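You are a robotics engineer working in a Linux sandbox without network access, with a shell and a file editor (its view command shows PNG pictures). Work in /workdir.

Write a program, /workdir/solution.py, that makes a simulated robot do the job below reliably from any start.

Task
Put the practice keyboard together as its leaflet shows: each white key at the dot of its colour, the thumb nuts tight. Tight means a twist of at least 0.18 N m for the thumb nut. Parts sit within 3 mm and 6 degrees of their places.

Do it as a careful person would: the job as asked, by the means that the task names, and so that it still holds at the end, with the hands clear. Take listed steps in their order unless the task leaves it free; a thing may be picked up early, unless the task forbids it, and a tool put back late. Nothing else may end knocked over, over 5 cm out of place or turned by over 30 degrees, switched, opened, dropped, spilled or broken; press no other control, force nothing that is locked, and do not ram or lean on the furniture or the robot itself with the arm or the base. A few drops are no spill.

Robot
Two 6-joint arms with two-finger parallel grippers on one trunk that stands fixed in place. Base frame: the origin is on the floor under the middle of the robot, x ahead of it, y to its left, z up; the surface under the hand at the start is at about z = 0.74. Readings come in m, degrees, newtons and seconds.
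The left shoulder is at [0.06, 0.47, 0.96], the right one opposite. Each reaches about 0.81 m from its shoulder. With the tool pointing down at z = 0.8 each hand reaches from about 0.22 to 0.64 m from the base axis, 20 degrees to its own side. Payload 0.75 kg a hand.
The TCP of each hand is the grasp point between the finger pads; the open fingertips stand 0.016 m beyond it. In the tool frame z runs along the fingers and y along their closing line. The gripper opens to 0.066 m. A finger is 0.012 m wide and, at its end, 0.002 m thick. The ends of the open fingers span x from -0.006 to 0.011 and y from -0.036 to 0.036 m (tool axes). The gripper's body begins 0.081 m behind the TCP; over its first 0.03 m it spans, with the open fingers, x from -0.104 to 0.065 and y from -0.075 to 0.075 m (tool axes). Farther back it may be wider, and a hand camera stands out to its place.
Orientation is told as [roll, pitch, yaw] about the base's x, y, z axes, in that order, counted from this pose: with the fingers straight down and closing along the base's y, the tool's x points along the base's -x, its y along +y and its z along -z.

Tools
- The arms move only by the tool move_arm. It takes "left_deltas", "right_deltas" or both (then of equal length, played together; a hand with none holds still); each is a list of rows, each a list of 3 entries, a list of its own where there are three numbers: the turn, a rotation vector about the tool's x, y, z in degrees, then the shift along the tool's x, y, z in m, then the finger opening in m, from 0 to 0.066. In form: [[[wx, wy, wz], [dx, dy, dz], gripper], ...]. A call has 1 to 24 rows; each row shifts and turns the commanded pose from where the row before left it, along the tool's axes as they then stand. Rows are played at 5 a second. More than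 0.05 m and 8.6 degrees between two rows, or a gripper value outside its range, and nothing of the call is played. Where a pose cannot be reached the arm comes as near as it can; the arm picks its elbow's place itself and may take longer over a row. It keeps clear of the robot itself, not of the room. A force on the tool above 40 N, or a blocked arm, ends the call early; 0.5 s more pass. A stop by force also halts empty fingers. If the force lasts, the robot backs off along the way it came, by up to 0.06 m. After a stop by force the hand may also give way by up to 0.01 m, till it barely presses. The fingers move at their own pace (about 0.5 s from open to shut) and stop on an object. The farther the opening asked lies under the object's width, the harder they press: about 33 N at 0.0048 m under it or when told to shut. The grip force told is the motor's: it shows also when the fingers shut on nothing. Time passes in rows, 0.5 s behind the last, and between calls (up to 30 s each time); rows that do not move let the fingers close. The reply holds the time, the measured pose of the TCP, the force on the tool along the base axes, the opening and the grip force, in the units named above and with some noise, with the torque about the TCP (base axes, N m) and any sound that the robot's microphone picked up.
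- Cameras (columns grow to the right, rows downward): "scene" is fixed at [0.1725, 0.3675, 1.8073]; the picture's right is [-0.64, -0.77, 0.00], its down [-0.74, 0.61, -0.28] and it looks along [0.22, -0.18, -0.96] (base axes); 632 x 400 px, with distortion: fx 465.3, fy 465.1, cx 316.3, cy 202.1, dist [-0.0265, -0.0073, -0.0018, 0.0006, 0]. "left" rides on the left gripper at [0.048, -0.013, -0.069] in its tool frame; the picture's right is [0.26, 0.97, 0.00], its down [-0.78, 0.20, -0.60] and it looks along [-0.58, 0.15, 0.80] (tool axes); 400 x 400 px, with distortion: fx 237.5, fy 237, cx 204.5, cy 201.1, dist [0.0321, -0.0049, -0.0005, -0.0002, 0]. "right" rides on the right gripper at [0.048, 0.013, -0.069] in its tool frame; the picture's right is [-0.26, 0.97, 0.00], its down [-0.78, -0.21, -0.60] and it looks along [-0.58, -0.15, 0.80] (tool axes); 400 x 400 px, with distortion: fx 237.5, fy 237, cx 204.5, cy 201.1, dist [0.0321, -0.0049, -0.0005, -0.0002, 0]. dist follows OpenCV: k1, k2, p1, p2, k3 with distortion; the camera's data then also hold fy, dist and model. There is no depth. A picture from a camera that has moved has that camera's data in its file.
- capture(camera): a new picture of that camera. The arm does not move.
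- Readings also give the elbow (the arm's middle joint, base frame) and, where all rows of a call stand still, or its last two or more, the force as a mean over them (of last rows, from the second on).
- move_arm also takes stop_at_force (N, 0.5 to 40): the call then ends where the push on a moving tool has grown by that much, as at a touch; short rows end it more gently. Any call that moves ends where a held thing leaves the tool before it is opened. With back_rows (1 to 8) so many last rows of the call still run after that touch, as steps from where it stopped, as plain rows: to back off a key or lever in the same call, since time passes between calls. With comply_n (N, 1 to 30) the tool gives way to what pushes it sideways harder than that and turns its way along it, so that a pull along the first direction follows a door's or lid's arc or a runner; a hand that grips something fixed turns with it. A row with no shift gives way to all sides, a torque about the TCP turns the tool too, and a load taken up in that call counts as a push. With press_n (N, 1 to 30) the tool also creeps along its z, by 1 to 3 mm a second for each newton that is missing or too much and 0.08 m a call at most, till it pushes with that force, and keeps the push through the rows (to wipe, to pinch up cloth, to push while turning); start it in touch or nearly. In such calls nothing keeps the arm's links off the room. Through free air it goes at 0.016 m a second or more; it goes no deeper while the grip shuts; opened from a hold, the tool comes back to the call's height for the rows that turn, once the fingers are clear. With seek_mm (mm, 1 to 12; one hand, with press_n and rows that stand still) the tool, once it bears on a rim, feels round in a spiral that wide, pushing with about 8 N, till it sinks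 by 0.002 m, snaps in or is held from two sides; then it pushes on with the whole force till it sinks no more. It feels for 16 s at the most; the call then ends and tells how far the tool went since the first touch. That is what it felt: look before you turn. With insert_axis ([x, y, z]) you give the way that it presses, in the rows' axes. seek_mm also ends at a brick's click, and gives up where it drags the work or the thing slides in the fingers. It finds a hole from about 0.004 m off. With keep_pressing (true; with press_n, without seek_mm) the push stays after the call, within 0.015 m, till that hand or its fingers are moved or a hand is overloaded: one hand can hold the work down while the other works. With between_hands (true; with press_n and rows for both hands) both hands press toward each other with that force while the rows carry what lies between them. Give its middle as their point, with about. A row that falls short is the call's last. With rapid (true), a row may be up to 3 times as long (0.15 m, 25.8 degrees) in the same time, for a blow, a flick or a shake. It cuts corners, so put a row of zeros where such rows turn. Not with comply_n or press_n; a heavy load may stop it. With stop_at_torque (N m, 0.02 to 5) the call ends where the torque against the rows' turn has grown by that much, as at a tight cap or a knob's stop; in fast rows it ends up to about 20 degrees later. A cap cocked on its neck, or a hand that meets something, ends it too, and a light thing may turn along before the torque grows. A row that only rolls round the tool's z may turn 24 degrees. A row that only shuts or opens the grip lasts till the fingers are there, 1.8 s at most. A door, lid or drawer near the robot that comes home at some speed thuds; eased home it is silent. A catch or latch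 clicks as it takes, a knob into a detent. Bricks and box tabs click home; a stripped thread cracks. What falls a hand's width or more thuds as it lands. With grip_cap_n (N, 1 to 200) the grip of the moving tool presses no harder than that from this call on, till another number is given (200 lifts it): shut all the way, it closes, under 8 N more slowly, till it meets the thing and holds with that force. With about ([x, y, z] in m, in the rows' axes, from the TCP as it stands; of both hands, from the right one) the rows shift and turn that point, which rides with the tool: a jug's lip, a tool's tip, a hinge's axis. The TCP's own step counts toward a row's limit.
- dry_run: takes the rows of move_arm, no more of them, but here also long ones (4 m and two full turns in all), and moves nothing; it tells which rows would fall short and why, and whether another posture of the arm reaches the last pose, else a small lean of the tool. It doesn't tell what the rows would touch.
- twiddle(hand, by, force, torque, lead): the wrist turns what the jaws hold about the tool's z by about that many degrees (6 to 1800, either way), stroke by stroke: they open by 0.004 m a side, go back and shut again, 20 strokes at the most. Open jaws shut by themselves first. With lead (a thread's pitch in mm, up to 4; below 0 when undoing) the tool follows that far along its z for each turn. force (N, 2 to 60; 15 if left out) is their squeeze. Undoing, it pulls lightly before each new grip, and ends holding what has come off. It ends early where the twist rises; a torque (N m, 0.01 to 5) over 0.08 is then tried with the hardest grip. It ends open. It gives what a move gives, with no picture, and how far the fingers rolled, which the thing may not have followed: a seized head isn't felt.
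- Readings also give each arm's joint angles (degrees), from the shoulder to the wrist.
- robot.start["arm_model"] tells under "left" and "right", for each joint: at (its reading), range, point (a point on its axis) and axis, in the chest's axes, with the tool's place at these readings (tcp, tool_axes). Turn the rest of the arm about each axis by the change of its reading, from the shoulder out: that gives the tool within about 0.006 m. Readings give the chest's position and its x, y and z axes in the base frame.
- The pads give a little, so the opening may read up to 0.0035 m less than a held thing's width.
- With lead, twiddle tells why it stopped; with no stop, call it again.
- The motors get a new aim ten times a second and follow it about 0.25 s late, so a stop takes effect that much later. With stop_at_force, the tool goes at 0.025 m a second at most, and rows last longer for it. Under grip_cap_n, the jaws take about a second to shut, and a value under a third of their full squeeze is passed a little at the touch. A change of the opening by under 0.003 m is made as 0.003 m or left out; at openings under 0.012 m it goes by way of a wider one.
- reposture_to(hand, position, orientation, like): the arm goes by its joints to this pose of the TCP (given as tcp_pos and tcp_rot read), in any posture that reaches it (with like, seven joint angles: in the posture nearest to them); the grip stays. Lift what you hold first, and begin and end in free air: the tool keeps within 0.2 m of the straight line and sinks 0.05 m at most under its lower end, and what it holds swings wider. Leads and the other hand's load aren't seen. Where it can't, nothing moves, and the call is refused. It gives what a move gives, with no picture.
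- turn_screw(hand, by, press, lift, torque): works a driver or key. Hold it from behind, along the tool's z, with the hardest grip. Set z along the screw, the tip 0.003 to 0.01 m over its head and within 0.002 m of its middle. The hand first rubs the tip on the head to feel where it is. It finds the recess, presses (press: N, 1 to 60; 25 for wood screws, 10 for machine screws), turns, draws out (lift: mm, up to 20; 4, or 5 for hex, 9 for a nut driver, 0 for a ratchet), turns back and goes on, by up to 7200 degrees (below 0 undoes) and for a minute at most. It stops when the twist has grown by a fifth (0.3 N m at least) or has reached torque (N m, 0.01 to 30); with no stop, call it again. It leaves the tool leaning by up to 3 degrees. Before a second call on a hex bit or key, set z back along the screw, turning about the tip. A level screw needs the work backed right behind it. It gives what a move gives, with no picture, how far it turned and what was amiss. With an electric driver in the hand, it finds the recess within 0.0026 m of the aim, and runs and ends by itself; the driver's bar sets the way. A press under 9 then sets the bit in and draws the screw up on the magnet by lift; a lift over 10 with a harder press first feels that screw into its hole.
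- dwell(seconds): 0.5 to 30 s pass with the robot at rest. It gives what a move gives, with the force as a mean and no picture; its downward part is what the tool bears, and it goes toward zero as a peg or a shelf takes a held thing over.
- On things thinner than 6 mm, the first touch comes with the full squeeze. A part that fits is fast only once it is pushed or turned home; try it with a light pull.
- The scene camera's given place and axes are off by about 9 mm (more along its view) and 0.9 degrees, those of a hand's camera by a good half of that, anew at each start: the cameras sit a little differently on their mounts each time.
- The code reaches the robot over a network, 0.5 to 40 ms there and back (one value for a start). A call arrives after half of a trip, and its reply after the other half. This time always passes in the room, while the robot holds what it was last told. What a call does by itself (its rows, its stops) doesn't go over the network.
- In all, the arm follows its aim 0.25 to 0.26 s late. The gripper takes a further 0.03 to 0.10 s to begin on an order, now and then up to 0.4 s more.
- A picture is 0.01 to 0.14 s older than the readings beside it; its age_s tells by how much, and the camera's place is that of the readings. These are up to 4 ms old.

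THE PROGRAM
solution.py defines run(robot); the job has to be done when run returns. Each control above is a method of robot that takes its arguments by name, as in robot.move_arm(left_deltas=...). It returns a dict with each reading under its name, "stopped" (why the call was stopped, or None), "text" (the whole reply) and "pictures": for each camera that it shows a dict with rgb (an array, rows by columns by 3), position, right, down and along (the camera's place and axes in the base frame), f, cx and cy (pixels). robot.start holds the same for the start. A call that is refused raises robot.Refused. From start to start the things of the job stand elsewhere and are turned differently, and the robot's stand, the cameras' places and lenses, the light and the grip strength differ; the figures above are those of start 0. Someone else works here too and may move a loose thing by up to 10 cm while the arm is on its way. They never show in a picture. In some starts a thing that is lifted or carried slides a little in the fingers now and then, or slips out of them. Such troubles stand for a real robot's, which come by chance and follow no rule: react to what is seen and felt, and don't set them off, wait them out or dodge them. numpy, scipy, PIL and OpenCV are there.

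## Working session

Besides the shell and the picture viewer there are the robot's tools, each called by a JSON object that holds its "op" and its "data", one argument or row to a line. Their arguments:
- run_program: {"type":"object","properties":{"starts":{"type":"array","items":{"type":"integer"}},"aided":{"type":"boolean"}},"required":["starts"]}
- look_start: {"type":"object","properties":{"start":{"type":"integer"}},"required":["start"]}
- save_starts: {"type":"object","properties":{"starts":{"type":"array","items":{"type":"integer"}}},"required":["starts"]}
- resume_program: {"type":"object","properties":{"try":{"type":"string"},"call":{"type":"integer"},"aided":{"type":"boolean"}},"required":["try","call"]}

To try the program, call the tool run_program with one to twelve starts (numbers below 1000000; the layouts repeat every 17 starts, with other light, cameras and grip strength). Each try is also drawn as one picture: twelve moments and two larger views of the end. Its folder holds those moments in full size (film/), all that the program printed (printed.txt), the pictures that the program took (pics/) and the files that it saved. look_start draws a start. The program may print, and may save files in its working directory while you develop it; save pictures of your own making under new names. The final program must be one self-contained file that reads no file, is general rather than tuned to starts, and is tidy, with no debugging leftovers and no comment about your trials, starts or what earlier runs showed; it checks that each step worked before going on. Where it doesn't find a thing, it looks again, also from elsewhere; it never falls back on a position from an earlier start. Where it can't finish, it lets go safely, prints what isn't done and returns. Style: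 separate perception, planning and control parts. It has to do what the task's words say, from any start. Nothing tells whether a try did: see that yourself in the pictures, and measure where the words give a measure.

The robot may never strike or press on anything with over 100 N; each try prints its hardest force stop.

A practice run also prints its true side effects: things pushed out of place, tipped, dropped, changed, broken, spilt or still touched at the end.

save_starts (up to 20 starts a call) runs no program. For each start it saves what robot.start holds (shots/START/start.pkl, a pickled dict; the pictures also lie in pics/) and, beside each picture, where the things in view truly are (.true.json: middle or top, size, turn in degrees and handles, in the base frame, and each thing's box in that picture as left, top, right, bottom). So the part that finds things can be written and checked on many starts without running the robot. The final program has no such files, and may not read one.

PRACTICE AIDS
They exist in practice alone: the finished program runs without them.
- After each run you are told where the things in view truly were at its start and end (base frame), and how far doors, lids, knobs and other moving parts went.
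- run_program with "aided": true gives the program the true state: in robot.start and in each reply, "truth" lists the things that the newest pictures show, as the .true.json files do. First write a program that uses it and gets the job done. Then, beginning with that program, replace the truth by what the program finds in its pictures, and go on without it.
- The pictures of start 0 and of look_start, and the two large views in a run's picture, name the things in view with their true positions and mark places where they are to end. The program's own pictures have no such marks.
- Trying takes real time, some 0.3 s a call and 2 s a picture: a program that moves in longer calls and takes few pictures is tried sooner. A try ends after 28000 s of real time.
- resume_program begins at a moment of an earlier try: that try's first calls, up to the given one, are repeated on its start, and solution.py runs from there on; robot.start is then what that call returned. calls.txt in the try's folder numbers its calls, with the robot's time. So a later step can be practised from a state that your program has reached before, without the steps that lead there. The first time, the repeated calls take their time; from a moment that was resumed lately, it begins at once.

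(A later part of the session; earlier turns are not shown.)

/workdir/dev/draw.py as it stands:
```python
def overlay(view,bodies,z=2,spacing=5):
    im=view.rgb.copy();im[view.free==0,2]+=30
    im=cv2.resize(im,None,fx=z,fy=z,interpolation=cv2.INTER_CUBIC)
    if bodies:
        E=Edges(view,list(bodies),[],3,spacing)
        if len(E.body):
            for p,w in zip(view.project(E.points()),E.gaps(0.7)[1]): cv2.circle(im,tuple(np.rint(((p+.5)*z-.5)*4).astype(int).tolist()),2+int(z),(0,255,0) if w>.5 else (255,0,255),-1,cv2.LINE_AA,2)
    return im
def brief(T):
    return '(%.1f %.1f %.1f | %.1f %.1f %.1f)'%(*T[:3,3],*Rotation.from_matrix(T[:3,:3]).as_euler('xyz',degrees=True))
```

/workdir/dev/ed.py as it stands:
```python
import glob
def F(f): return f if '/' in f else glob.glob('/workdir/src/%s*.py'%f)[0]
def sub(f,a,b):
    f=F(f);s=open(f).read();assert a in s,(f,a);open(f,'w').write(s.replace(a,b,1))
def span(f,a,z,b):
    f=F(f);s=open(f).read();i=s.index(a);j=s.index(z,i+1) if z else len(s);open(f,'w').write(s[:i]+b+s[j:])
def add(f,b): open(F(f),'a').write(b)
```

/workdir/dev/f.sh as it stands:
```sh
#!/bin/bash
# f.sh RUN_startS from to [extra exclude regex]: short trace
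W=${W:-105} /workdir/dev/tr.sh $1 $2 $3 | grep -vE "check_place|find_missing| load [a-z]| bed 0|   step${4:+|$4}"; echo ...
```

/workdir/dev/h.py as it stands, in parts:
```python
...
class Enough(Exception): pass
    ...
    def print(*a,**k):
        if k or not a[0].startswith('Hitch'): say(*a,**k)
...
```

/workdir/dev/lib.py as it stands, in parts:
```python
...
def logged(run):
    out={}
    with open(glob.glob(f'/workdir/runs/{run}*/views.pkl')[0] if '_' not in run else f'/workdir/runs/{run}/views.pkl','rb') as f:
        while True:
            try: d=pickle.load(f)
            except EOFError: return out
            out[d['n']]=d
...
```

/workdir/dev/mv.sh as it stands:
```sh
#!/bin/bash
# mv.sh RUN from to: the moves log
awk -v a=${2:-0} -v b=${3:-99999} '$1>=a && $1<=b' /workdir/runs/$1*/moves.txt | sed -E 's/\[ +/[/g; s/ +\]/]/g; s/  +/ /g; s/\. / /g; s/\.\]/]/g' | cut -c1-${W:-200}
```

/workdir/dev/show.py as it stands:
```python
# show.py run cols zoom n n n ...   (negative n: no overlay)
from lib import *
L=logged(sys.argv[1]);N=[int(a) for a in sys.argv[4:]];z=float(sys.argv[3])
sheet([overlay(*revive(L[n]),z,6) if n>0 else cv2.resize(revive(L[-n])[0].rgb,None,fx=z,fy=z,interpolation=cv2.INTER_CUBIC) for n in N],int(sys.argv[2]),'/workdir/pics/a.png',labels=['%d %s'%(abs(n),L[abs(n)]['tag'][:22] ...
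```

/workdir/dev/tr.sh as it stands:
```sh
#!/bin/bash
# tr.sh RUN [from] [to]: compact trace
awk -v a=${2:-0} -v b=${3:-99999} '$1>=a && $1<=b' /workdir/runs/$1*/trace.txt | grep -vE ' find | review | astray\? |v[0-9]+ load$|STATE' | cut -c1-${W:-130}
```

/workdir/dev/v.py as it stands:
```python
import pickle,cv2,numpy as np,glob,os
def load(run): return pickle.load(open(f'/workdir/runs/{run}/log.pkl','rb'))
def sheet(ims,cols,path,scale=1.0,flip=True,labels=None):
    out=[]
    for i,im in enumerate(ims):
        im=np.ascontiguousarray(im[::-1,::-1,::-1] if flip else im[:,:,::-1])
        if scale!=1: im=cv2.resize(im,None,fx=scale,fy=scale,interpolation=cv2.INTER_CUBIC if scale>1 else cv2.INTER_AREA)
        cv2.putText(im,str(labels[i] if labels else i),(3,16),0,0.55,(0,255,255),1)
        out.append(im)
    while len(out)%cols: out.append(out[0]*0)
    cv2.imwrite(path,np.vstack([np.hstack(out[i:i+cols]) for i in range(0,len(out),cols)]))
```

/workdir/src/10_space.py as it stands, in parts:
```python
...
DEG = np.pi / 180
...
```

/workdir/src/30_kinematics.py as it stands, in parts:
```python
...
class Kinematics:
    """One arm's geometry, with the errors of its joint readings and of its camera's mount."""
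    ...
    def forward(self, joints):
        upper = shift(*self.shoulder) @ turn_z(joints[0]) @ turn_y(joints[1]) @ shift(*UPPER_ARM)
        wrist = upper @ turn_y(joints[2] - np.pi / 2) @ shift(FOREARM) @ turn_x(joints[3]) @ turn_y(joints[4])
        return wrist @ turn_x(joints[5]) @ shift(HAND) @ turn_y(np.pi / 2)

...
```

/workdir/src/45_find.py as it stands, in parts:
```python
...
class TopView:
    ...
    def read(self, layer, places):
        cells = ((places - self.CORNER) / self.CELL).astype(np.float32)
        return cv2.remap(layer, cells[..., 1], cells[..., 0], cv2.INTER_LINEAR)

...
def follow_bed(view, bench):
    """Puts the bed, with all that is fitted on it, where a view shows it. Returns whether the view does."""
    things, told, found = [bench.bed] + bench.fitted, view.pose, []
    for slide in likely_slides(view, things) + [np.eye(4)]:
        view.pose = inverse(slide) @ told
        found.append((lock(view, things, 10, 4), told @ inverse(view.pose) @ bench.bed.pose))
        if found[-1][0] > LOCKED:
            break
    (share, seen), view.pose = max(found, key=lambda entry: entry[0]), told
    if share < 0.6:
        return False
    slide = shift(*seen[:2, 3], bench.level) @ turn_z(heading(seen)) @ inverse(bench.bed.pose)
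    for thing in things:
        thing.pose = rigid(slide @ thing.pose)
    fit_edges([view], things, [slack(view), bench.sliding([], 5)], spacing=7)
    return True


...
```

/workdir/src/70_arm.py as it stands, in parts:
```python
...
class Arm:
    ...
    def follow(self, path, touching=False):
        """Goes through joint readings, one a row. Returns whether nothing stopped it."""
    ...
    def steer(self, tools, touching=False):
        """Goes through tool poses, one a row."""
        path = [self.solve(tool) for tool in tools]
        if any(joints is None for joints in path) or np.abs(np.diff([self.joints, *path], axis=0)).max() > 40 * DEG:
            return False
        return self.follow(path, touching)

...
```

View /workdir/pics/a.png

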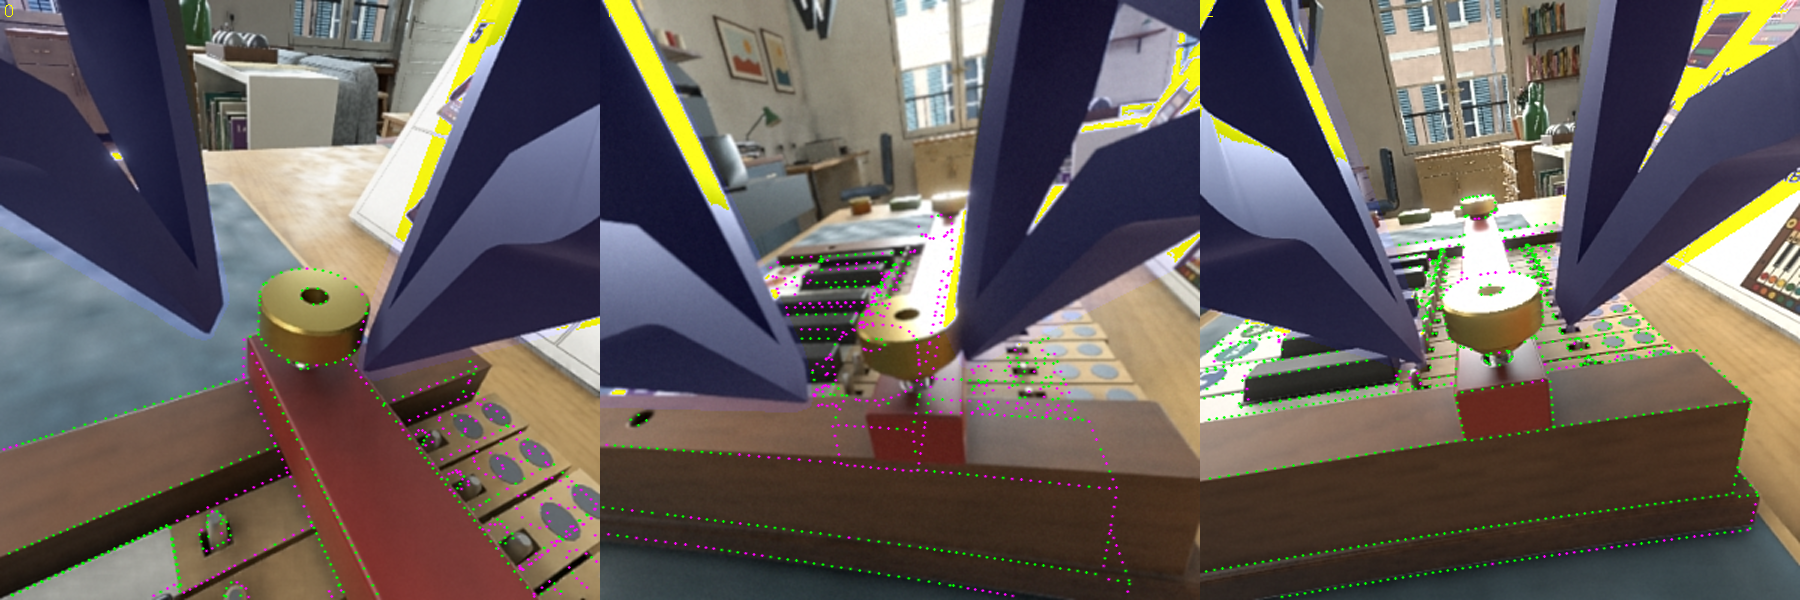

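```bash
cd /workdir && W=230 dev/mv.sh 033_start120 727 734; W=230 dev/mv.sh 033_start116 620 632; ls runs/033_start120/pics | tail -4; cat > /tmp/t.py <<'EOF'
exec(open('/workdir/dev/lib.py').read())
for s in (120,116,109,104):
    run='033_start%d'%s
    L=logged(run)
    J=[json.load(open(f)) for f in sorted(glob.glob(f'/workdir/runs/{run}/pics/*.json')) if 'true' not in f and 'scene' not in f]
    if s==120: print(J[5].keys(), list(L[50].keys()))
    P=np.array([j['position'] for j in J])*1000
    out=[]
    for n,d in L.items():
        k=Kinematics.__new__(Kinematics);k.__dict__.update(d['kin'])
        p=(k.forward(d['v']['joints'])@k.told_mount)[:3,3]
        out.append((round(np.linalg.norm(P-p,axis=1).min(),1),n))
    print(s,np.median([o[0] for o in out]),sorted(out)[::-1][:12])
EOF
python3 /tmp/t.py
```

```text
727 r 4 True q [41 68 25 27 78 -81] dq [-0.01 0.19 0.1 0.07 -0.41 -0.22] err [0.1 1.15 -0.31 -0.11 0.3 -0.07] miss [2.5 1.1 11.3] [7.9, 7.4, -0.6] [-0.13, 0.09, 0.04] 40.0
728 r 2 True q [41 67 25 27 78 -80] dq [-0.03 -0.36 0.07 0.04 -0.09 0.03] err [0.03 0.42 -0.34 -0 0.27 0.39] miss [0.8 0.2 2.9] [1.5, 1.6, -2.6] [-0.04, 0.04, 0.04] 40.0
729 r 1 True q [41 67 24 27 78 -81] dq [-0.03 -0.42 0.34 0 -0.27 -0.39] err [-0.03 0.33 -0.67 -0.07 0.27 0.19] miss [-0.8 0 -0] [15.6, 13.6, -1.4] [-0.13, 0.17, 0.07] 40.0
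730 r 16 T True q [58 60 39 -32 68 74] dq [0.58 4.74 -9.35 -0.5 8.14 5.53] err [0.05 -0.94 2.06 -0.36 -1.68 0.08] miss [0.4 -0.5 0.4] [-4.0, -10.5, -0.2] [0.06, 0.04, 0.16] 24.4
731 r 16 True SURPRISE q [41 65 27 27 77 -81] dq [-0.43 7.04 -13.98 0.17 10.14 -4.01] err [-0.14 -1.52 1.74 0.03 -1.3 -0.16] miss [-2.9 0.1 -7.3] [-9.6, -7.9, 0.6] [0.13, -0.22, -0.09] 41.1
621 l 37 True q [-43 62 25 17 92 -98] dq [-0.01 -0.13 0.91 -0 -0.71 -0.65] err [-0.03 -0.93 0.51 -0.03 -0.14 -0.25] miss [0 0.6 -7] [-3.6, 4.4, -3.2] [-0.13, -0.1, -0.07] 39.9
623 l 6 True q [-43 63 28 17 88 -99] dq [0 0.11 0.13 -0 -0.23 -0.04] err [0 0.34 -0.34 0.15 0.47 -0.09] miss [0.5 -1.2 1.6] [-2.6, 3.5, 1.5] [0.1, 0.19, 0.05] 39.9
624 l 22 T True q [-31 59 37 -19 82 90] dq [0.05 3.33 -6.52 0.1 5.52 6.65] err [0.1 -0.1 0.53 -0.2 -0.29 -0.5] miss [0.3 -0.8 1.6] [-14.9, 7.7, -0.9] [-0.12, -0.03, 0.06] 24.3
625 l 22 True q [-43 63 30 17 87 -99] dq [0.05 4.33 -8.54 -0.26 6.46 -6.26] err [0.07 -0.29 1.2 0.05 -0.48 0.18] miss [0.9 -2 3.3] [-12.6, 11.6, -0.6] [-0.11, -0.04, -0.05] 40.5
627 l 2 True q [-43 63 27 18 88 -99] dq [-0.04 0.2 -0.69 0.04 0.21 -0.12] err [0.06 0.25 -0.34 0.01 0.22 0.02] miss [-0.3 -0.6 0.8] [-13.0, 12.3, 0.3] [-0.17, -0.11, -0.04] 40.5
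628 l 22 T True q [-31 59 37 -19 81 90] dq [0.06 3.34 -6.55 0.1 5.54 6.65] err [0.14 -0.09 0.27 -0.15 -0.31 -0.53] miss [-0.8 -0.6 0.3] [-14.6, 8.7, 0.0] [-0.02, 0.02, 0.1] 24.3
629 l 22 True q [-43 64 27 17 88 -99] dq [0.05 4.45 -8.81 -0.28 6.59 -6.2] err [0.04 0.57 -0.78 -0.07 0.56 0.62] miss [0.2 -0.5 1.9] [-12.8, 12.0, -0.6] [0.0, -0.12, -0.01] 40.2
632 l 7 True q [-43 64 23 18 93 -98] dq [-0 0.06 -0.36 0.01 0.28 0.09] err [0.03 -0.64 1.43 0.01 -0.71 -0.34] miss [0.3 -0.8 0.8] [-12.2, 10.0, -0.3] [-0.17, -0.1, -0.05] 48.3
905_left.json
905_left.png
908_left.json
908_left.png
dict_keys(['position', 'right', 'down', 'along', 'f', 'cx', 'cy', 'fy', 'dist', 'model', 'age_s']) ['n', 'tag', 'png', 'free', 'v', 'kin', 'bodies']
120 0.8 [(np.float64(1.7), 68), (np.float64(1.7), 67), (np.float64(1.6), 96), (np.float64(1.6), 95), (np.float64(1.5), 89), (np.float64(1.5), 62), (np.float64(1.5), 61), (np.float64(1.5), 29), (np.float64(1.4), 122), (np.float64(1.4), 121), (np.float64(1.4), 100), (np.float64(1.4), 88)]
116 1.1 [(np.float64(2.2), 136), (np.float64(2.2), 46), (np.float64(2.2), 45), (np.float64(2.1), 234), (np.float64(2.1), 233), (np.float64(2.1), 135), (np.float64(2.1), 134), (np.float64(2.1), 119), (np.float64(2.1), 118), (np.float64(2.1), 117), (np.float64(2.1), 25), (np.float64(2.1), 14)]
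109 1.3 [(np.float64(2.1), 107), (np.float64(2.1), 52), (np.float64(2.1), 48), (np.float64(2.1), 47), (np.float64(2.0), 290), (np.float64(2.0), 289), (np.float64(2.0), 285), (np.float64(2.0), 235), (np.float64(2.0), 138), (np.float64(2.0), 104), (np.float64(2.0), 103), (np.float64(2.0), 83)]
104 1.1 [(np.float64(1.7), 161), (np.float64(1.7), 93), (np.float64(1.6), 211), (np.float64(1.6), 178), (np.float64(1.6), 123), (np.float64(1.6), 122), (np.float64(1.6), 92), (np.float64(1.6), 91), (np.float64(1.6), 58), (np.float64(1.6), 57), (np.float64(1.6), 11), (np.float64(1.6), 10)]
```

```bash
cd /workdir && cat > /tmp/e.py <<'EOF'
import sys; sys.path.insert(0,'/workdir/dev')
from ed import *
sub('70','''        """Goes through tool poses, one a row."""''','''        """Goes through tool poses, one a row, but more slowly where the elbow has far to go."""''')
sub('70','''            return False
        return self.follow(path, touching)''','''            return False
        legs = [np.linspace(a, b, 2 + int(abs(b - a)[2] / (4 * DEG)))[1:] for a, b in zip([self.joints, *path], path)]
        return self.follow(list(np.concatenate(legs)), touching)''')
EOF
python3 /tmp/e.py; sed -n 1,237p src/55_grasp.py
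```

```text
# ======================================================================
# Planning: grasps, and which hand takes a part where
# ======================================================================

# The tool's pose in the part's frame, the width between the pads, and what speaks against it in the air and at a seat.
Grasp = collections.namedtuple("Grasp", "tool width strain awkwardness")
# What speaks against each of some grasps for one arm, and at which of a part's like poses it is best made.
Access = collections.namedtuple("Access", "arm options costs places")
# One arm takes a part, seen as lying at `start`, and brings it to `goal`, which is its seat if `final`.
Move = collections.namedtuple("Move", "cost arm part grasp start goal final")
# One arm turns a nut on its stud clockwise, from a first angle to a last.
Stroke = collections.namedtuple("Stroke", "cost arm grasp first last")
LEANS = (-30, -15, 0, 12, 24, 35)
MEETING_POINT = (400, 0, 930)


def tool_at(x, tip, lean, turn):
    """The tool with its fingertips' lowest corner at height `tip`, its wrist leaning by `lean` degrees toward -x."""
    tip += 5 * abs(math.sin(lean * DEG))
    return shift(x, 0, tip) @ turn_y(-lean * DEG) @ turn_z(turn) @ FINGERS_DOWN @ shift(-PAD_MIDDLE, 0, -FINGER[0, 0])


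def nut_grasps():
    return [Grasp(shift(z=9.5) @ turn_y(-lean * DEG) @ turn_z(np.pi) @ FINGERS_DOWN @ shift(-PAD_MIDDLE, 0, -9),
                  26, 0.0, abs(lean) / 20 + (lean < 0)) for lean in (0, 10, 18, 26, 35, 43, -18, -30, -42)]


def upright_grasps(name):
    """Those are cheap that lie near the part's middle and let the camera see a hole."""
    shape = SHAPES[name]
    holes = ((shape.low + shape.high) / 2)[shape.material == MATERIAL["hole"], 0]
    places, width, tip = {"sharp": ((15, 36, 99, 145), 12.5, 9), "cheek": ((70, 88, 108, 130, 140, 161), 24.8, 25),
                          "rail": ((55, 75, 111, 147, 167), 23.8, 4)}.get(name, ((68, 84, 136, 148, 193), 13, 8))
    found = []
    for x, lean, side in itertools.product(places, LEANS, (1, -1)):
        ahead = side * (holes[name == "cheek":] - x) * math.cos(lean * DEG)
        awkwardness = 3 * (not ((ahead > 12) & (ahead < 44)).any()) + (side * lean - 20) ** 2 / 2500
        # A cheek that is pushed down far from its stud cocks on it.
        awkwardness += (name == "cheek") * max(0.0, abs(x - holes[1]) - 16) / 3
        found.append(Grasp(tool_at(x, tip, lean, np.pi * (side > 0)), width, ((x - shape.middle[0]) / 60) ** 2, awkwardness))
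    return found


def toppled_grasps(name, quarters):
    shape = SHAPES[name]
    rest, body = lying(shape, quarters), shape.high[0] - shape.low[0]
    width = body[2] if quarters % 2 else 13 if name in NOTES else body[1]
    tip = apply(rest, (0, 0, body[2] / 2))[2] - 3.5
    return [Grasp(inverse(rest) @ tool_at(shape.middle[0] + x, tip, lean, turn), width, ((x - 12) / 40) ** 2 + abs(lean) / 40, 0.0)
            for x, lean, turn in itertools.product((-15, 10, 35, 60), (-25, 0, 25), (0, np.pi))]


@functools.lru_cache(maxsize=None)
def grasps(name, quarters=0):
    """The ways to hold a part from above, when it is rolled about its length by so many quarter turns."""
    if name == "nut":
        return nut_grasps()
    return toppled_grasps(name, quarters) if quarters else upright_grasps(name)


def symmetries(name):
    """The turns that leave a part as it was."""
    if name == "nut":
        return [turn_z(angle * DEG) for angle in range(0, 360, 15)]
    return [np.eye(4)] + [end_for_end(SHAPES[name])] * (name == "rail")


def stretch(kinematics, tool, rise):
    """What speaks against a tool pose near the end of an arm's reach; infinite where it can't work there."""
    if any(kinematics.joints(shift(z=height) @ tool, margin) is None for height, margin in ((0, 2.5), (rise, 0.5))):
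        return np.inf
    span = np.linalg.norm(wrist_of(tool) - kinematics.shoulder)
    return (max(0.0, span - 540) / 22) ** 2 + span / 1000


def access(arm, options, places, things=(), floor=TABLE, gap=3, rise=45.0):
    """An arm's access to a part, given its like poses with a penalty for each, and the things around it."""
    costs = np.zeros((len(places), len(options)))
    for (row, (place, penalty)), (column, grasp) in itertools.product(enumerate(places), enumerate(options)):
        cost = penalty + arm.mishaps[id(grasp)] / 2 + stretch(arm.kinematics, place @ grasp.tool, rise)
        if cost < np.inf:
            clear = hand_room(place @ grasp.tool, grasp.width + 2 * gap, things, floor)
            cost += np.inf if clear < -0.5 else max(0.0, 3 - clear) / 3
        costs[row, column] = cost
    return Access(arm, options, costs.min(0), [places[row][0] for row in costs.argmin(0)])


def resting_access(arm, bench, part, place, rolls=(0,)):
    """Access to a part that lies at a place. With rolls, the fingers may come at it so many degrees askew."""
    middle, quarters = shift(*part.shape.middle), quarter_turns(place)
    places = [(place @ turn @ middle @ turn_x(roll * DEG) @ inverse(middle), abs(roll) / 8)
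              for turn in symmetries(part.name)[:1 if quarters else None] for roll in rolls]
    floor = bench.floor(apply(place, part.shape.middle))
    return access(arm, grasps(part.name, quarters), places, bench.apart_from(part), floor)


def picking_accesses(arms, bench, parts):
    """The arms' accesses to those of some loose parts that they can take, askew only if need be; the easiest first."""
    for rolls in ((0,), (-7, 7, -14, 14, -21, 21, -28, 28)):
        found = [(part, resting_access(arm, bench, part, part.pose, rolls)) for part in parts for arm in arms]
        found = [(part, start) for part, start in found if start.costs.min() < np.inf]
        if found:
            return sorted(found, key=lambda entry: (entry[1].costs + [grasp.strain for grasp in entry[1].options]).min())
    return []


def seat_access(arm, bench, step):
    """Fingers have to stay above the white keys, so a part may have to be let go a little over its seat."""
    drop = {"cheek": 5.5, "rail": 0.0, "nut": THREAD_LENGTH}.get(step.name, 11.5)
    rise = step.pins[0][2] - step.seat[2, 3] - drop + 15
    places = [(bench.bed.pose @ shift(z=drop) @ step.seat @ turn, 0) for turn in symmetries(step.name)]
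    things = [thing for thing in bench.things if thing.name != step.name or thing in bench.fitted]
    return access(arm, grasps(step.name, 0), places, things, bench.level, 2, rise)


def best_move(part, start, goal, final=False):
    """The cheapest grasp that suits two accesses of one arm."""
    costs = start.costs + goal.costs + [grasp.strain + final * grasp.awkwardness for grasp in start.options]
    best = costs.argmin()
    return Move(costs[best], start.arm, part, start.options[best], start.places[best], goal.places[best], final)


def cheapest(options):
    return min((option for option in options if option.cost < np.inf), key=lambda option: option.cost, default=None)


def free_places(bench, part, arms):
    """Yields poses on the mat at which a part would lie clear of everything else, first those near all these arms."""
    along = unit(bench.mat[1] - bench.mat[0])
    grid = box_skin([*zip(bench.mat.min(0), bench.mat.max(0)), (bench.level, bench.level)], 10)
    distance = np.max([np.linalg.norm((grid - arm.kinematics.shoulder)[:, :2], axis=1) for arm in arms], 0)
    grid, distance = grid[distance < 750], distance[distance < 750]
    middle = part.shape.middle * (1, 1, 0)
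    outline = box_skin([*part.shape.bounds.T[:2], (4, 4)], 14) - middle
    options = []
    for angle in math.atan2(along[1], along[0]) + np.arange(1 if part.kind == "nut" else 8) * np.pi / 4:
        points = grid[:, None] + apply(turn_z(angle), outline)
        clear = bench.inside_mat(points).min(1) + 4
        for thing in bench.apart_from(part):
            beyond = np.abs(apply(inverse(thing.pose), points) - thing.shape.middle) - thing.shape.size / 2
            clear = np.minimum(clear, np.linalg.norm(np.maximum(beyond, 0), axis=2).min(1))
        costs = np.maximum(distance, 500) / 30 - np.minimum(clear, 30) / 8
        options += [(costs[k], shift(*grid[k]) @ turn_z(angle)) for k in np.flatnonzero(clear > 11)]
    frames = np.array([frame for _, frame in sorted(options, key=lambda option: option[0])])
    for _ in range(120):
        if len(frames):
            yield frames[0] @ shift(*-middle)
            frames = frames[np.abs((frames - frames[0])[:, :2] * (99, 99, 0, 1)).max((1, 2)) > 25]


def best_of_first(moves, count):
    return cheapest(itertools.islice((move for move in moves if move.cost < np.inf), count))


def setting_down(bench, part, start):
    """The move that lays a part down at any free place; None if there is none."""
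    rest = lying(part.shape, quarter_turns(FINGERS_DOWN @ inverse(start.options[0].tool)))
    goals = (access(start.arm, start.options, [(place @ turn @ rest, 0) for turn in symmetries(part.name)], bench.apart_from(part), bench.level)
             for place in free_places(bench, part, [start.arm]))
    return best_of_first((best_move(part, start, goal) for goal in goals), 4)


def unloading_move(arm, bench):
    """The move that gets rid of what a hand holds: to a free place, or else back to where it came from."""
    taken = arm.errand
    return setting_down(bench, arm.held, Access(arm, [taken.grasp], np.zeros(1), [taken.start])) or taken._replace(goal=taken.start)


def relays(bench, part, start, seats):
    """Yields moves that lay a part down where one of the arms can take it on to its seat."""
    for place in free_places(bench, part, [seat.arm for seat in seats]):
        rests = {seat.arm: resting_access(seat.arm, bench, part, place) for seat in seats}
        move = best_move(part, start, rests[start.arm])
        yield move._replace(cost=move.cost + min(best_move(part, rests[seat.arm], seat, True).cost for seat in seats) + 1)


def fitting_move(arms, bench, step):
    """The move that brings a part to the step's seat, or else to a place from which one can. None if there is none."""
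    seats = [seat_access(arm, bench, step) for arm in arms]
    starts = picking_accesses(arms, bench, [part for part in bench.named(step.name) if not quarter_turns(part.pose)])
    moves = [best_move(part, start, seat, True) for part, start in starts for seat in seats if seat.arm is start.arm]
    if starts and min(move.cost for move in moves) > 5 and min(seat.costs.min() for seat in seats) < np.inf:
        moves += filter(None, [best_of_first(relays(bench, *starts[0], seats), 8)])
    return cheapest(moves)


def hands_apart(one, other):
    """The least distance between two hands that hold one part, with their fingers a little open."""
    points = [apply(grasp.tool, hand_points(round(grasp.width + 20))[0]) for grasp in (one, other)]
    return KDTree(points[0]).query(points[1])[0].min()


def offers(part, start):
    """Moves that hold a part out to the other hand, the best first. A toppled part is rolled half way to its next side."""
    now, side, moves = quarter_turns(part.pose), np.sign(start.arm.kinematics.shoulder[1]), []
    for facing in [np.pi * (now * side < 0)] if now else [np.pi / 2, -np.pi / 2]:
        meeting = shift(*MEETING_POINT) @ turn_z(facing) @ turn_x((now - np.sign(now) / 2) * np.pi / 2) @ shift(*-part.shape.middle)
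        costs = start.costs + access(start.arm, start.options, [(meeting, 0)]).costs
        moves += [Move(cost + grasp.strain - side * wrist_of(meeting @ grasp.tool)[1] / 40, start.arm, part, grasp, place, meeting, False)
                  for cost, grasp, place in zip(costs, start.options, start.places) if cost < np.inf]
    return sorted(moves, key=lambda move: move.cost)


def passing_moves(arms, bench, step):
    """Two moves by which a part goes from hand to hand, to be rolled toward upright or to come within reach; or None."""
    seat_cost = {arm: seat_access(arm, bench, step).costs.min() for arm in arms}
    for part, start in picking_accesses(arms, bench, bench.named(step.name)):
        taker, now = arms[start.arm is arms[0]], quarter_turns(part.pose)
        side = np.sign(taker.kinematics.shoulder[1])
        for offer in offers(part, start)[:4] if now or seat_cost[taker] < seat_cost[start.arm] else ():
            options = [grasp for grasp in grasps(part.name, now - int(np.sign(now)))
                       if side * wrist_of(offer.goal @ grasp.tool)[1] > 110 and hands_apart(offer.grasp, grasp) > 24]
            onward = options and setting_down(bench, part, access(taker, options, [(offer.goal, 0)]))
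            if onward:
                return offer, onward
    return None


def clearing_move(arms, bench, step):
    """The move that takes away the loose part nearest to the step's part or to its seat; None if there is none."""
    wanted = bench.named(step.name) + [Part(step.name, bench.bed.pose @ step.seat)]
    gaps = {part: room(apply(part.pose, part.shape.edge_point[::8]), wanted, 0) for part in bench.loose if part not in wanted}
    for other in sorted((part for part in gaps if gaps[part] < 16), key=gaps.get):
        moves = [setting_down(bench, part, start) for part, start in picking_accesses(arms, bench, [other])]
        if any(moves):
            return cheapest(filter(None, moves))
    return None


def next_moves(arms, bench, step):
    """What to do next for a step: one move and None, or two moves with a change of hands between them."""
    move = fitting_move(arms, bench, step)
    passing = passing_moves(arms, bench, step) if not move or move.cost > 12 else None
    return passing or (move or clearing_move(arms, bench, step), None)
```

```bash
cd /workdir && W=125 dev/f.sh 033_start109 380 560 "find |review|astray" | cut -c1-125
```

```text
382 660s gripped 11.6 [0.7 0.3 2.4] 22.0
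386 664s   ! move_arm stopped in row 7 (right hand): the held thing left the tool; the commanded pose is now the measured one
386 664s HITCH fit the right arm did not get through
392 676s v142 check_bed True (448.3 20.4 749.0 | 0.0 -0.0 -9.1)
435 779s STEP sharp sharp right True False 3.2 (3.9 0.0 22.4 | 180.0 -35.0 -0.0)
438 795s v163 part sharp 0.69
441 800s gripped 11.4 [0.2 0.2 1.1] 21.4
445 806s   ! move_arm stopped in row 12 (right hand): the held thing left the tool; the commanded pose is now the measured on
445 806s HITCH fit the right arm did not get through
451 818s v166 check_bed True (449.0 20.7 749.0 | 0.0 0.0 -9.2)
522 1000s STEP sharp sharp right True False 4.2 (24.9 0.0 22.4 | 180.0 -35.0 -0.0)
525 1023s v201 part sharp 0.78
529 1029s gripped 11.6 [0.1 0.7 0.2] 22.2
536 1036s   holes [[1.9, 1.4, 13.2], [1.8, 1.1, 21.3]] [1.2, 2.0, 4.6]
540 1045s   holes [[2.5, 1.0, 11.9], [0.9, 1.1, 32.1]] [-7.7, -11.9, 1.7]
542 1047s   holes [[2.3, 1.9, 10.5], [2.3, 2.4, 16.7]] [-8.7, -15.5, 1.4]
546 1056s   holes [[2.5, 0.4, 11.8], [0.9, 0.2, 31.7]] [0.6, 2.7, 4.4]
548 1059s   holes [[1.6, 0.9, 10.9], [1.6, 0.8, 17.3]] [-10.6, -14.8, 0.6]
552 1068s   holes [[1.9, -0.1, 11.6], [0.6, -0.1, 30.7]] [-2.1, -2.5, 1.7]
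553 1068s   holes [[2.9, -0.8, 15.7], [0.7, -1.5, 38.4]] [-2.1, -2.5, 1.7]
554 1068s   holes [[2.9, -1.0, 16.0], [0.6, -1.6, 38.9]] [-2.1, -2.5, 1.7]
555 1068s   holes [[2.9, -0.9, 15.8], [0.7, -1.6, 38.7]] [-2.1, -2.5, 1.7]
556 1068s   holes [[2.9, -1.0, 15.9], [0.7, -1.7, 38.7]] [-2.1, -2.5, 1.7]
...
```

```bash
cd /workdir && grep "STEP\|HITCH\|seated \[" runs/033_start109/trace.txt | sed -n '14,60p' | cut -c1-140; awk '$1>=529 && $1<=541' runs/033_start109/trace.txt | cut -c1-130;  python3 dev/show.py 033_start109 3 1.3 142 166 207
```

```text
240 396s seated [[0.68, 0.66]] 0.68 (-0.4 0.0 0.6 | -2.0 -0.0 0.4)
240 396s STEP sharp sharp right False False 4.0 (92.9 0.0 25.9 | 180.0 35.0 180.0)
257 426s STEP sharp sharp left True False 2.0 (24.9 0.0 22.4 | 180.0 -35.0 -0.0)
284 469s seated [[0.69, 0.81]] 0.69 (0.0 -0.7 -0.4 | -0.4 -0.7 0.4)
284 469s STEP sharp sharp right False False 4.0 (90.2 0.0 23.5 | 180.0 -24.0 -0.0)
303 502s STEP sharp sharp left True False 1.9 (24.9 0.0 22.4 | 180.0 -35.0 -0.0)
314 525s HITCH fit the left arm did not get through
326 554s STEP sharp sharp right False False 5.0 (92.9 0.0 24.1 | 180.0 -12.0 -0.0)
345 590s STEP sharp sharp left True False 2.9 (3.9 0.0 22.4 | 180.0 -35.0 -0.0)
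374 640s seated [[0.69, 0.99]] 0.69 (0.5 -0.9 0.4 | 1.1 0.0 -0.1)
374 640s STEP sharp sharp right True False 3.3 (24.9 0.0 22.4 | 180.0 -35.0 -0.0)
386 664s HITCH fit the right arm did not get through
435 779s STEP sharp sharp right True False 3.2 (3.9 0.0 22.4 | 180.0 -35.0 -0.0)
445 806s HITCH fit the right arm did not get through
522 1000s STEP sharp sharp right True False 4.2 (24.9 0.0 22.4 | 180.0 -35.0 -0.0)
556 1068s HITCH fit the sharp does not find its pin
613 1227s STEP sharp sharp right True False 4.1 (3.9 0.0 22.4 | 180.0 -35.0 -0.0)
646 1301s HITCH fit the sharp does not find its pin
665 1349s STEP sharp sharp right False True -2.9 (94.8 -11.5 9.0 | 90.0 0.0 180.0)
692 1397s STEP sharp sharp left True False 2.3 (3.9 0.0 22.4 | 180.0 -35.0 -0.0)
730 1459s HITCH fit the sharp does not find its pin
764 1559s STEP sharp sharp left True False 1.7 (29.9 0.0 24.1 | 180.0 -12.0 -0.0)
790 1593s HITCH fit the sharp does not find its pin
529 1029s gripped 11.6 [0.1 0.7 0.2] 22.2
530 1029s load sharp 0.86 (-0.4 0.4 0.2 | -0.1 0.9 -0.3) 11.6
530 1029s v202 load
532 1031s load sharp 0.9 (0.1 0.0 -0.1 | -0.0 -0.3 -0.2) 11.6
532 1031s v203 load
534 1034s load sharp 0.83 (-0.0 -0.1 0.2 | 0.1 -0.1 0.1) 11.4
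534 1034s v204 load
534 1034s v205 bed 0.54 all 0.54 506 load 0.74 [-0.1 -0.1  0.5  0.1  0.2  0.1]
536 1036s load sharp 0.83 (-0.3 -0.2 0.3 | -0.2 1.5 0.2) 11.6
536 1036s v206 load
536 1036s v207 bed 0.60 all 0.60 424 load 0.66 [ 0.3 -0.7  0.2 -0.2 -0.  -0.1]
536 1036s   holes [[1.9, 1.4, 13.2], [1.8, 1.1, 21.3]] [1.2, 2.0, 4.6]
537 1039s     step [ -0.1  -4.9 -10.7] 1.0 [-1.4, 2.6, 10.2]
538 1042s     step [  1.7  -1.3 -10.3] 1.7 [-4.8, -6.7, 3.4]
540 1045s load sharp 0.81 (-2.2 -0.8 2.1 | -0.4 12.4 0.0) 11.4
540 1045s v208 load
540 1045s v209 bed 0.59 all 0.59 372 load 0.67 [ 0.6 -0.6  0.6 -0.1  0.  -0.1]
540 1045s   holes [[2.5, 1.0, 11.9], [0.9, 1.1, 32.1]] [-7.7, -11.9, 1.7]
```

View /workdir/pics/a.png

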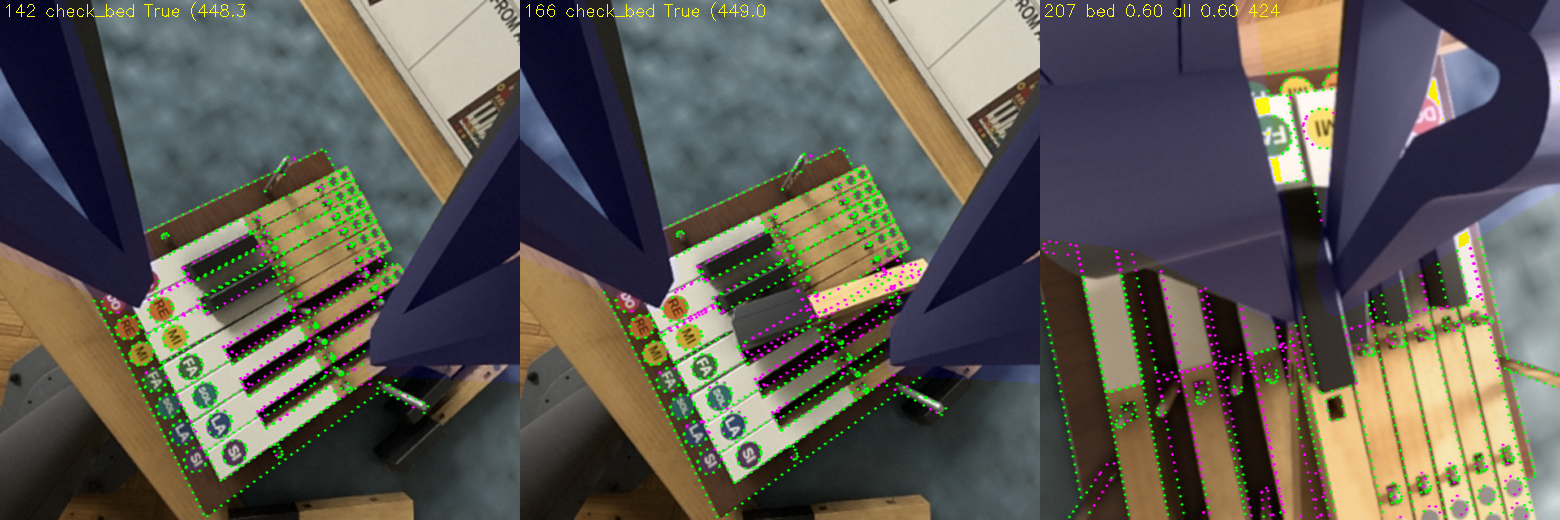

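```bash
cd /workdir; sed -n '1,100p;126,197p;236,306p' src/45_find.py
```

```text
# ======================================================================
# Perception: finding the kit's things in pictures
# ======================================================================

# Patches (material, span in x, span in y) by which each kind of thing shows from above; "-" marks an absent material.
MARKS = {
    "bed": [[("felt", (-70, -50), (-76, 76)), ("felt", (97, 109), (-76, 76)), ("walnut", (-38, 0), (-90, 90)),
             ("walnut", (-96, -82), (-100, 100)), ("walnut", (-74, -58), (91, 104)),
             ("walnut", (-74, -58), (-104, -91)), ("-walnut", (-150, -134), (-100, 100))]],
    "key": [[("white", (70, 101), (-3, 3)), ("white", (30, 70), (-3, 3)), ("maple", (109, 140), (-3, 3)),
             ("maple", (140, 188), (-3, 3)), ("-white", (58, 100), (12, 15)), ("-white", (58, 100), (-15, -12))],
            [("white", (28, 40), (-4, 4)), ("white", (3, 28), (-4, 4)), ("maple", (50, 120), (-3, 3)),
             ("maple", (120, 205), (-3, 3)), ("-white", (5, 40), (17, 21)), ("-white", (5, 40), (-21, -17))]],
    "sharp": [[("black", (32, 52), (-3, 3)), ("black", (6, 32), (-3, 3)), ("maple", (64, 95), (-3, 3)),
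               ("maple", (95, 150), (-3, 3)), ("-white", (-20, -5), (-3, 3))]],
    "cheek": [[("walnut", (70, 140), (-9, 9)), ("walnut", (3, 70), (-9, 9)), ("walnut", (140, 207), (-9, 9)),
               ("-walnut", (-24, -12), (-9, 9)), ("-walnut", (222, 234), (-9, 9))]],
    "rail": [[("red", (74, 148), (-8, 8)), ("red", (3, 74), (-8, 8)), ("red", (148, 219), (-8, 8)),
              ("-red", (3, 219), (21, 25)), ("-red", (3, 219), (-25, -21))]],
    "nut": [[("brass", (-8, 8), (-8, 8)), ("-white", (-16, 16), (-16, 16)), ("-brass", (20, 26), (-16, 16)),
             ("-brass", (-26, -20), (-16, 16))]],
}
SURFACES = ("anything", "mat", "walnut", "maple", "white", "black", "felt", "red", "brass")
LIKELY, SURE, LOCKED = {"key": 0.47, "sharp": 0.5, "cheek": 0.6, "rail": 0.5, "nut": 0.57}, 0.68, 0.7


def surface_odds(view):
    """For each pixel, how likely it shows each of SURFACES."""
    tints = tint(cv2.GaussianBlur(view.rgb * view.gain, (0, 0), 0.8))
    odds = [(1 + tint_misfit(tints, np.array(material), np.array(0.15)) / 8) ** -5.5 / float(TINT_SPREAD[material].prod())
            for material in map(MATERIAL.get, SURFACES)]
    return np.stack(odds, 2) / sum(odds)[:, :, None]


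class TopView:
    """Pictures laid on a level plane: for each of SURFACES, how likely each cell shows it."""

    CELL, CORNER, CELLS = 2.0, np.array([120.0, -720.0]), (330, 760)

    def __init__(self, views, height, known=()):
        self.height = height
        cells = np.indices(self.CELLS).transpose(1, 2, 0) * self.CELL + self.CORNER
        points = np.dstack([cells, np.full(self.CELLS, height)])
        total, self.seen = np.zeros(self.CELLS + (len(SURFACES),), np.float32), np.zeros(self.CELLS, np.float32)
        for view in views:
            free = view.free.copy()
            for part in known:
                for low, high in zip(part.shape.low, part.shape.high):
                    view.blank(free, apply(part.pose, list(itertools.product(*zip(low, high)))), 1)
            pixels = view.project(points).astype(np.float32)
            steepness = np.maximum(unit(view.pose[:3, 3] - points)[..., 2] - 0.3, 0)
            weight = (cv2.remap(free, pixels, None, cv2.INTER_NEAREST) * steepness ** 8).astype(np.float32)
            total += weight[..., None] * cv2.remap(surface_odds(view), pixels, None, cv2.INTER_NEAREST)
            self.seen += weight
        self.odds = dict(zip(SURFACES, (total / (self.seen[..., None] + 1e-12)).transpose(2, 0, 1).copy()))
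        self.seen = self.seen > 1e-10

    def read(self, layer, places):
        cells = ((places - self.CORNER) / self.CELL).astype(np.float32)
        return cv2.remap(layer, cells[..., 1], cells[..., 0], cv2.INTER_LINEAR)

    def match(self, marks, count, prior=lambda places: np.ones(len(places))):
        """The level frames at which these marks fit best, with their scores."""
        material, x, y = marks[0]
        anchor = np.array([sum(x), sum(y), 0]) / 2
        reach = np.mean([min(x[0] for _, x, _ in marks), max(x[1] for _, x, _ in marks)])
        strength = cv2.blur(self.odds[material], (3, 3))
        seeds = np.argwhere((strength > 0.35) & (np.indices(self.CELLS).sum(0) % 2 == 0)) * self.CELL + self.CORNER
        seeds = seeds[prior(seeds) > 0]
        layers = {name: np.where(self.seen, self.odds[name.strip("-")], np.float32(0.25)) for name, _, _ in marks}
        found = []
        for angle in np.arange(0, 360, 4) * DEG:
            turn = turn_z(angle) @ shift(*-anchor)
            places = seeds[::1 + len(seeds) // 8000]
            score = prior(places + apply(turn, (reach, 0, 0))[:2]) ** len(marks)
            places, score = places[score > 0], score[score > 0]
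            for name, x, y in marks[::-1]:
                if len(places):
                    probes = apply(turn, box_skin((x, y, (0, 0)), 3 + max(x[1] - x[0], y[1] - y[0]) / 12))[:, :2]
                    share = self.read(layers[name], places[:, None] + probes).mean(1)
                    share = 1 - share if name[0] == "-" else share
                    places, score = places[share > 0.15], (score * share)[share > 0.15]
            found += [(score[k] ** (1 / len(marks)), shift(*places[k]) @ turn) for k in np.argsort(-score)[:300]]
        best = []
        found.sort(key=lambda entry: -entry[0])
        while found and len(best) < count and found[0][0] > 0.4:
            best.append(found[0])
            apart = inverse(found[0][1] @ shift(*anchor)) @ np.array([frame for _, frame in found]) @ shift(*anchor)
            same = (np.abs(apart[:, 0, 3]) < 45) & (np.abs(apart[:, 1, 3]) < 11) & (apart[:, 0, 0] > 0.9)
            same |= np.hypot(apart[:, 0, 3], apart[:, 1, 3]) < 13
            found = [entry for entry, drop in zip(found, same) if not drop]
        return best


def pooled(supports):
    count = sum(support.count for support in supports)
    return Support(sum(support.share * support.count for support in supports) / max(count, 1), count, 1.0)


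    return None


def calibrate(views, landmarks, reach=3):
    """Fits the arms' errors, and the places of things that lie flat, to views that are locked on those things."""
    outlines = [Edges(view, landmarks, [], reach, 9) for view in views]
    freedoms = [Calibration(kinematics, views) for kinematics in {view.kinematics for view in views}]
    freedoms += [resting([part], 30, 5, lift=0.05, tilt=0.005) for part in landmarks]
    freedoms += [Freedom(landmarks, np.eye(4), (1e-3, 1e-3, 2, 1e-4, 1e-4, 1e-4))]
    for width in np.array([0.5, 0.5, 0.3, 0.2]) * reach:
        improve([edges for edges in outlines if len(edges.body)], freedoms + [slack(view, 0.7, 0.2) for view in views], width)


def colour_excess(views, bed):
    """By what factor each colour channel shows the bed's felt and wood too strongly."""
    excess = []
    for material, x, z in (("felt", (-68, -52), 19.5), ("walnut", (-30, -14), BED_TOP)):
        points = apply(bed.pose, box_skin((x, (-76, 76), (z, z)), 8))
        tints = [tint(view.colours(view.project(points)[None]))[0, view.shows(view.project(points))] for view in views]
        excess.append(np.median(np.vstack(tints + [LOOKS[material][:3]]), 0) - LOOKS[material][:3])
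    _, red, blue = np.mean(excess, 0)
    return np.exp(excess[0][0] + np.array([red, 0, blue]) - (red + blue) / 3)


def colour_agreement(views, part, others):
    """How well the pictures' colours suit a part at its pose, from 0 to 1. Each of its materials counts alike."""
    shape, ring = part.shape, np.array([(math.cos(k * np.pi / 4), math.sin(k * np.pi / 4)) for k in range(8)])
    probes = []
    for low, high, material in zip(shape.low, shape.high, shape.material):
        across = 0.5 + ring * (0.1 if material == MATERIAL["hole"] else 0.38)
        probes += [low + (high - low) * (*place, z) for place in across for z in (0, 0.5, 1)]
    sums = np.zeros((2, len(MATERIAL)))
    for view in views:
        pixels = view.project(apply(part.pose, probes))
        _, shade, body, solid, face, material = first_hits(view, [part] + list(others), pixels)
        score = 1 / (1 + (tint_misfit(tint(view.colours(pixels[None])[0]), material, shade) / 7) ** 2)
        facing = np.abs((view.rays(pixels) * part.pose[:3, face].T).sum(1))
        weight = view.shows(pixels) * (body == 0) * (solid == np.arange(len(probes)) // 24) * np.interp(facing, (0.2, 0.7), (0, 1))
        sums += [np.bincount(material, values, len(MATERIAL)) for values in (weight * score, weight)]
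    scores, weights = sums / np.maximum(sums[1], 8 * len(views))
    return scores.sum() / max(weights.sum(), 1e-9)


def white_surroundings(views, key, others):
    """The share of white round a key's head: much of it means that the head is only a piece of some larger white thing."""
    around_head = box_skin([*zip(key.shape.low[0] - 5, key.shape.high[0] + 5)], 5)
    found = []
    for view in views:
        pixels = view.project(apply(key.pose, around_head))
        beside = np.all([first_hits(view, [key] + others, pixels + aside)[2] < 0 for aside in ((2, 2), (2, -2), (-2, 2), (-2, -2))], 0)
        misfit = tint_misfit(tint(view.colours(pixels[None])[0]), np.array(MATERIAL["white"]), np.array(0.0))
        found += list(misfit[beside & view.shows(pixels)] < 7)
    return np.mean(found or [0.0])


def lying(shape, quarters):
    """A part's pose over the level frame on which it lies, rolled about its length by so many quarter turns."""
    roll = turn_x(quarters * np.pi / 2) @ shift(z=-shape.high[0, 2] / 2)
    return shift(z=-apply(roll, shape.corners)[:, 2].min()) @ roll


def end_for_end(shape):
    return shift(shape.middle[0]) @ turn_z(np.pi) @ shift(-shape.middle[0])


def clearest_views(views, part, count, least=0.12):
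    """The views that show most of a part, and most steeply."""
    spine = apply(part.pose, part.shape.middle + np.linspace(-0.55, 0.55, 12)[:, None] * (part.shape.size[0], 0, 0))
    merits = [(view.shows(view.project(spine)) * unit(view.pose[:3, 3] - spine)[:, 2] ** 2).mean() for view in views]
    return [views[k] for k in np.argsort(merits)[::-1][:count] if merits[k] > least]


def identify(views, names, frame, others):
    """Which of these like things lies at a level frame, and how: flat, on another of its sides or propped up. (rating, part)"""
    sample = Part("re" if names[0] in NOTES and len(names) > 1 else names[0], frame)
    views, rated, middle = clearest_views(views, sample, 3), [(0.0, None)], shift(*sample.shape.middle)
    sides = {"nut": (2,), "cheek": (1,), "rail": (1,)}.get(sample.kind, (1, -1, 2))
    level = [shift(y=aside) for aside in (0, 4, -4)] + [lying(sample.shape, quarters) for quarters in sides]
    propped = [shift(z=4) @ middle @ turn_x(roll * DEG) @ inverse(middle) for roll in (0, 18, -18)]
    for start, flat in [(start, True) for start in level] + [(start, False) for start in propped] if views else ():
        part = Part(sample.name, frame @ start)
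        if rate(views, part, others, (9, 5), resting([part], 15, 6, *((1.5, 0.1) if flat else (9, 4)))) < 0.25:
            continue
        turns = [np.eye(4)] + [end_for_end(part.shape)] * (part.kind == "cheek")
        variants = [Part(name, part.pose @ turn) for name in names for turn in turns]
        variants.sort(key=lambda variant: -colour_agreement(views, variant, []))
        for variant in variants[:3 if quarter_turns(start) else 1]:
            if flat:
                lowered = Part(variant.name, shift(z=frame[2, 3] - variant.lowest) @ variant.pose)
                rated.append((rate(views, lowered, others, (5, 3), resting([lowered], 8, 4)), lowered))
            freedom = resting([variant], 8, 4, *((3, 0.6) if flat else (6, 3)))
            rated.append((rate(views, variant, others, (5, 3), freedom) - 0.04, variant))
        if max(rating for rating, _ in rated) > SURE:
            break
    rating, part = max(rated, key=lambda entry: entry[0])
    return rate_along(views, part, others) if 0.3 < rating < SURE else rating, part


def overlap(part, other):
    """Whether two things would fill the same room."""
    spine = part.shape.middle * (1, 0, 0.7) + np.linspace(-0.45, 0.45, 20)[:, None] * (part.shape.size[0], 0, 0)
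    return (other.shape.gaps(apply(inverse(other.pose) @ part.pose, spine)) < 1.5).mean() > 0.2


def find_parts(views, bench, lift=0.0):
    """Adds to the bench those of its missing parts that the views show, lying `lift` over the mat or the table."""
    top = TopView(views, bench.level + lift + 16, [] if lift else bench.things) if bench.missing() else None
    for kind in ("key", "sharp", "cheek", "rail", "nut"):
        def wanted():
            return [name for name in bench.missing() if Part(name).kind == kind]

        matches = [match for marks in MARKS[kind] if wanted() for match in top.match(marks, 2 * len(wanted()) + 3, bench.on_offer)]
        doubtful = []
        for _, frame in sorted(matches, key=lambda match: -match[0]):
            if wanted():
                frame = shift(z=bench.floor(Part(wanted()[0], frame).middle) + lift) @ frame
                if not any(overlap(Part(wanted()[0], frame), other) for other in bench.things):
                    rating, part = identify(views, list(dict.fromkeys(wanted())), frame, bench.things)
                    trace("find", kind, round(_, 2), round(rating, 2), part and part.name, part and brief(part.pose @ shift(*part.shape.middle)))
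                    if rating > SURE:
                        bench.admit(part)
                    elif rating > LIKELY[kind]:
                        doubtful.append((rating, part))
        for _, part in sorted(doubtful, key=lambda entry: -entry[0]):
            bench.admit(part)


def review(views, bench):
    """Brings the loose parts up to date: checks those that the views should show, and looks for those that are gone."""
    doubtful = []
    for part in list(bench.loose):
        clear = clearest_views(views, part, 2, least=0.4)
        rating = rate_along(clear, part, bench.apart_from(part)) if clear else 1.0
        trace("review", part.name, round(rating, 2)) if rating < SURE else None
        if rating < SURE:
            bench.loose.remove(part)
            doubtful += [part] * int(rating > LIKELY[part.kind])
    find_parts(views, bench)
    for part in doubtful:
        bench.admit(part)
    for lift in (10, 30, 50):
        find_parts(views, bench, lift)
```

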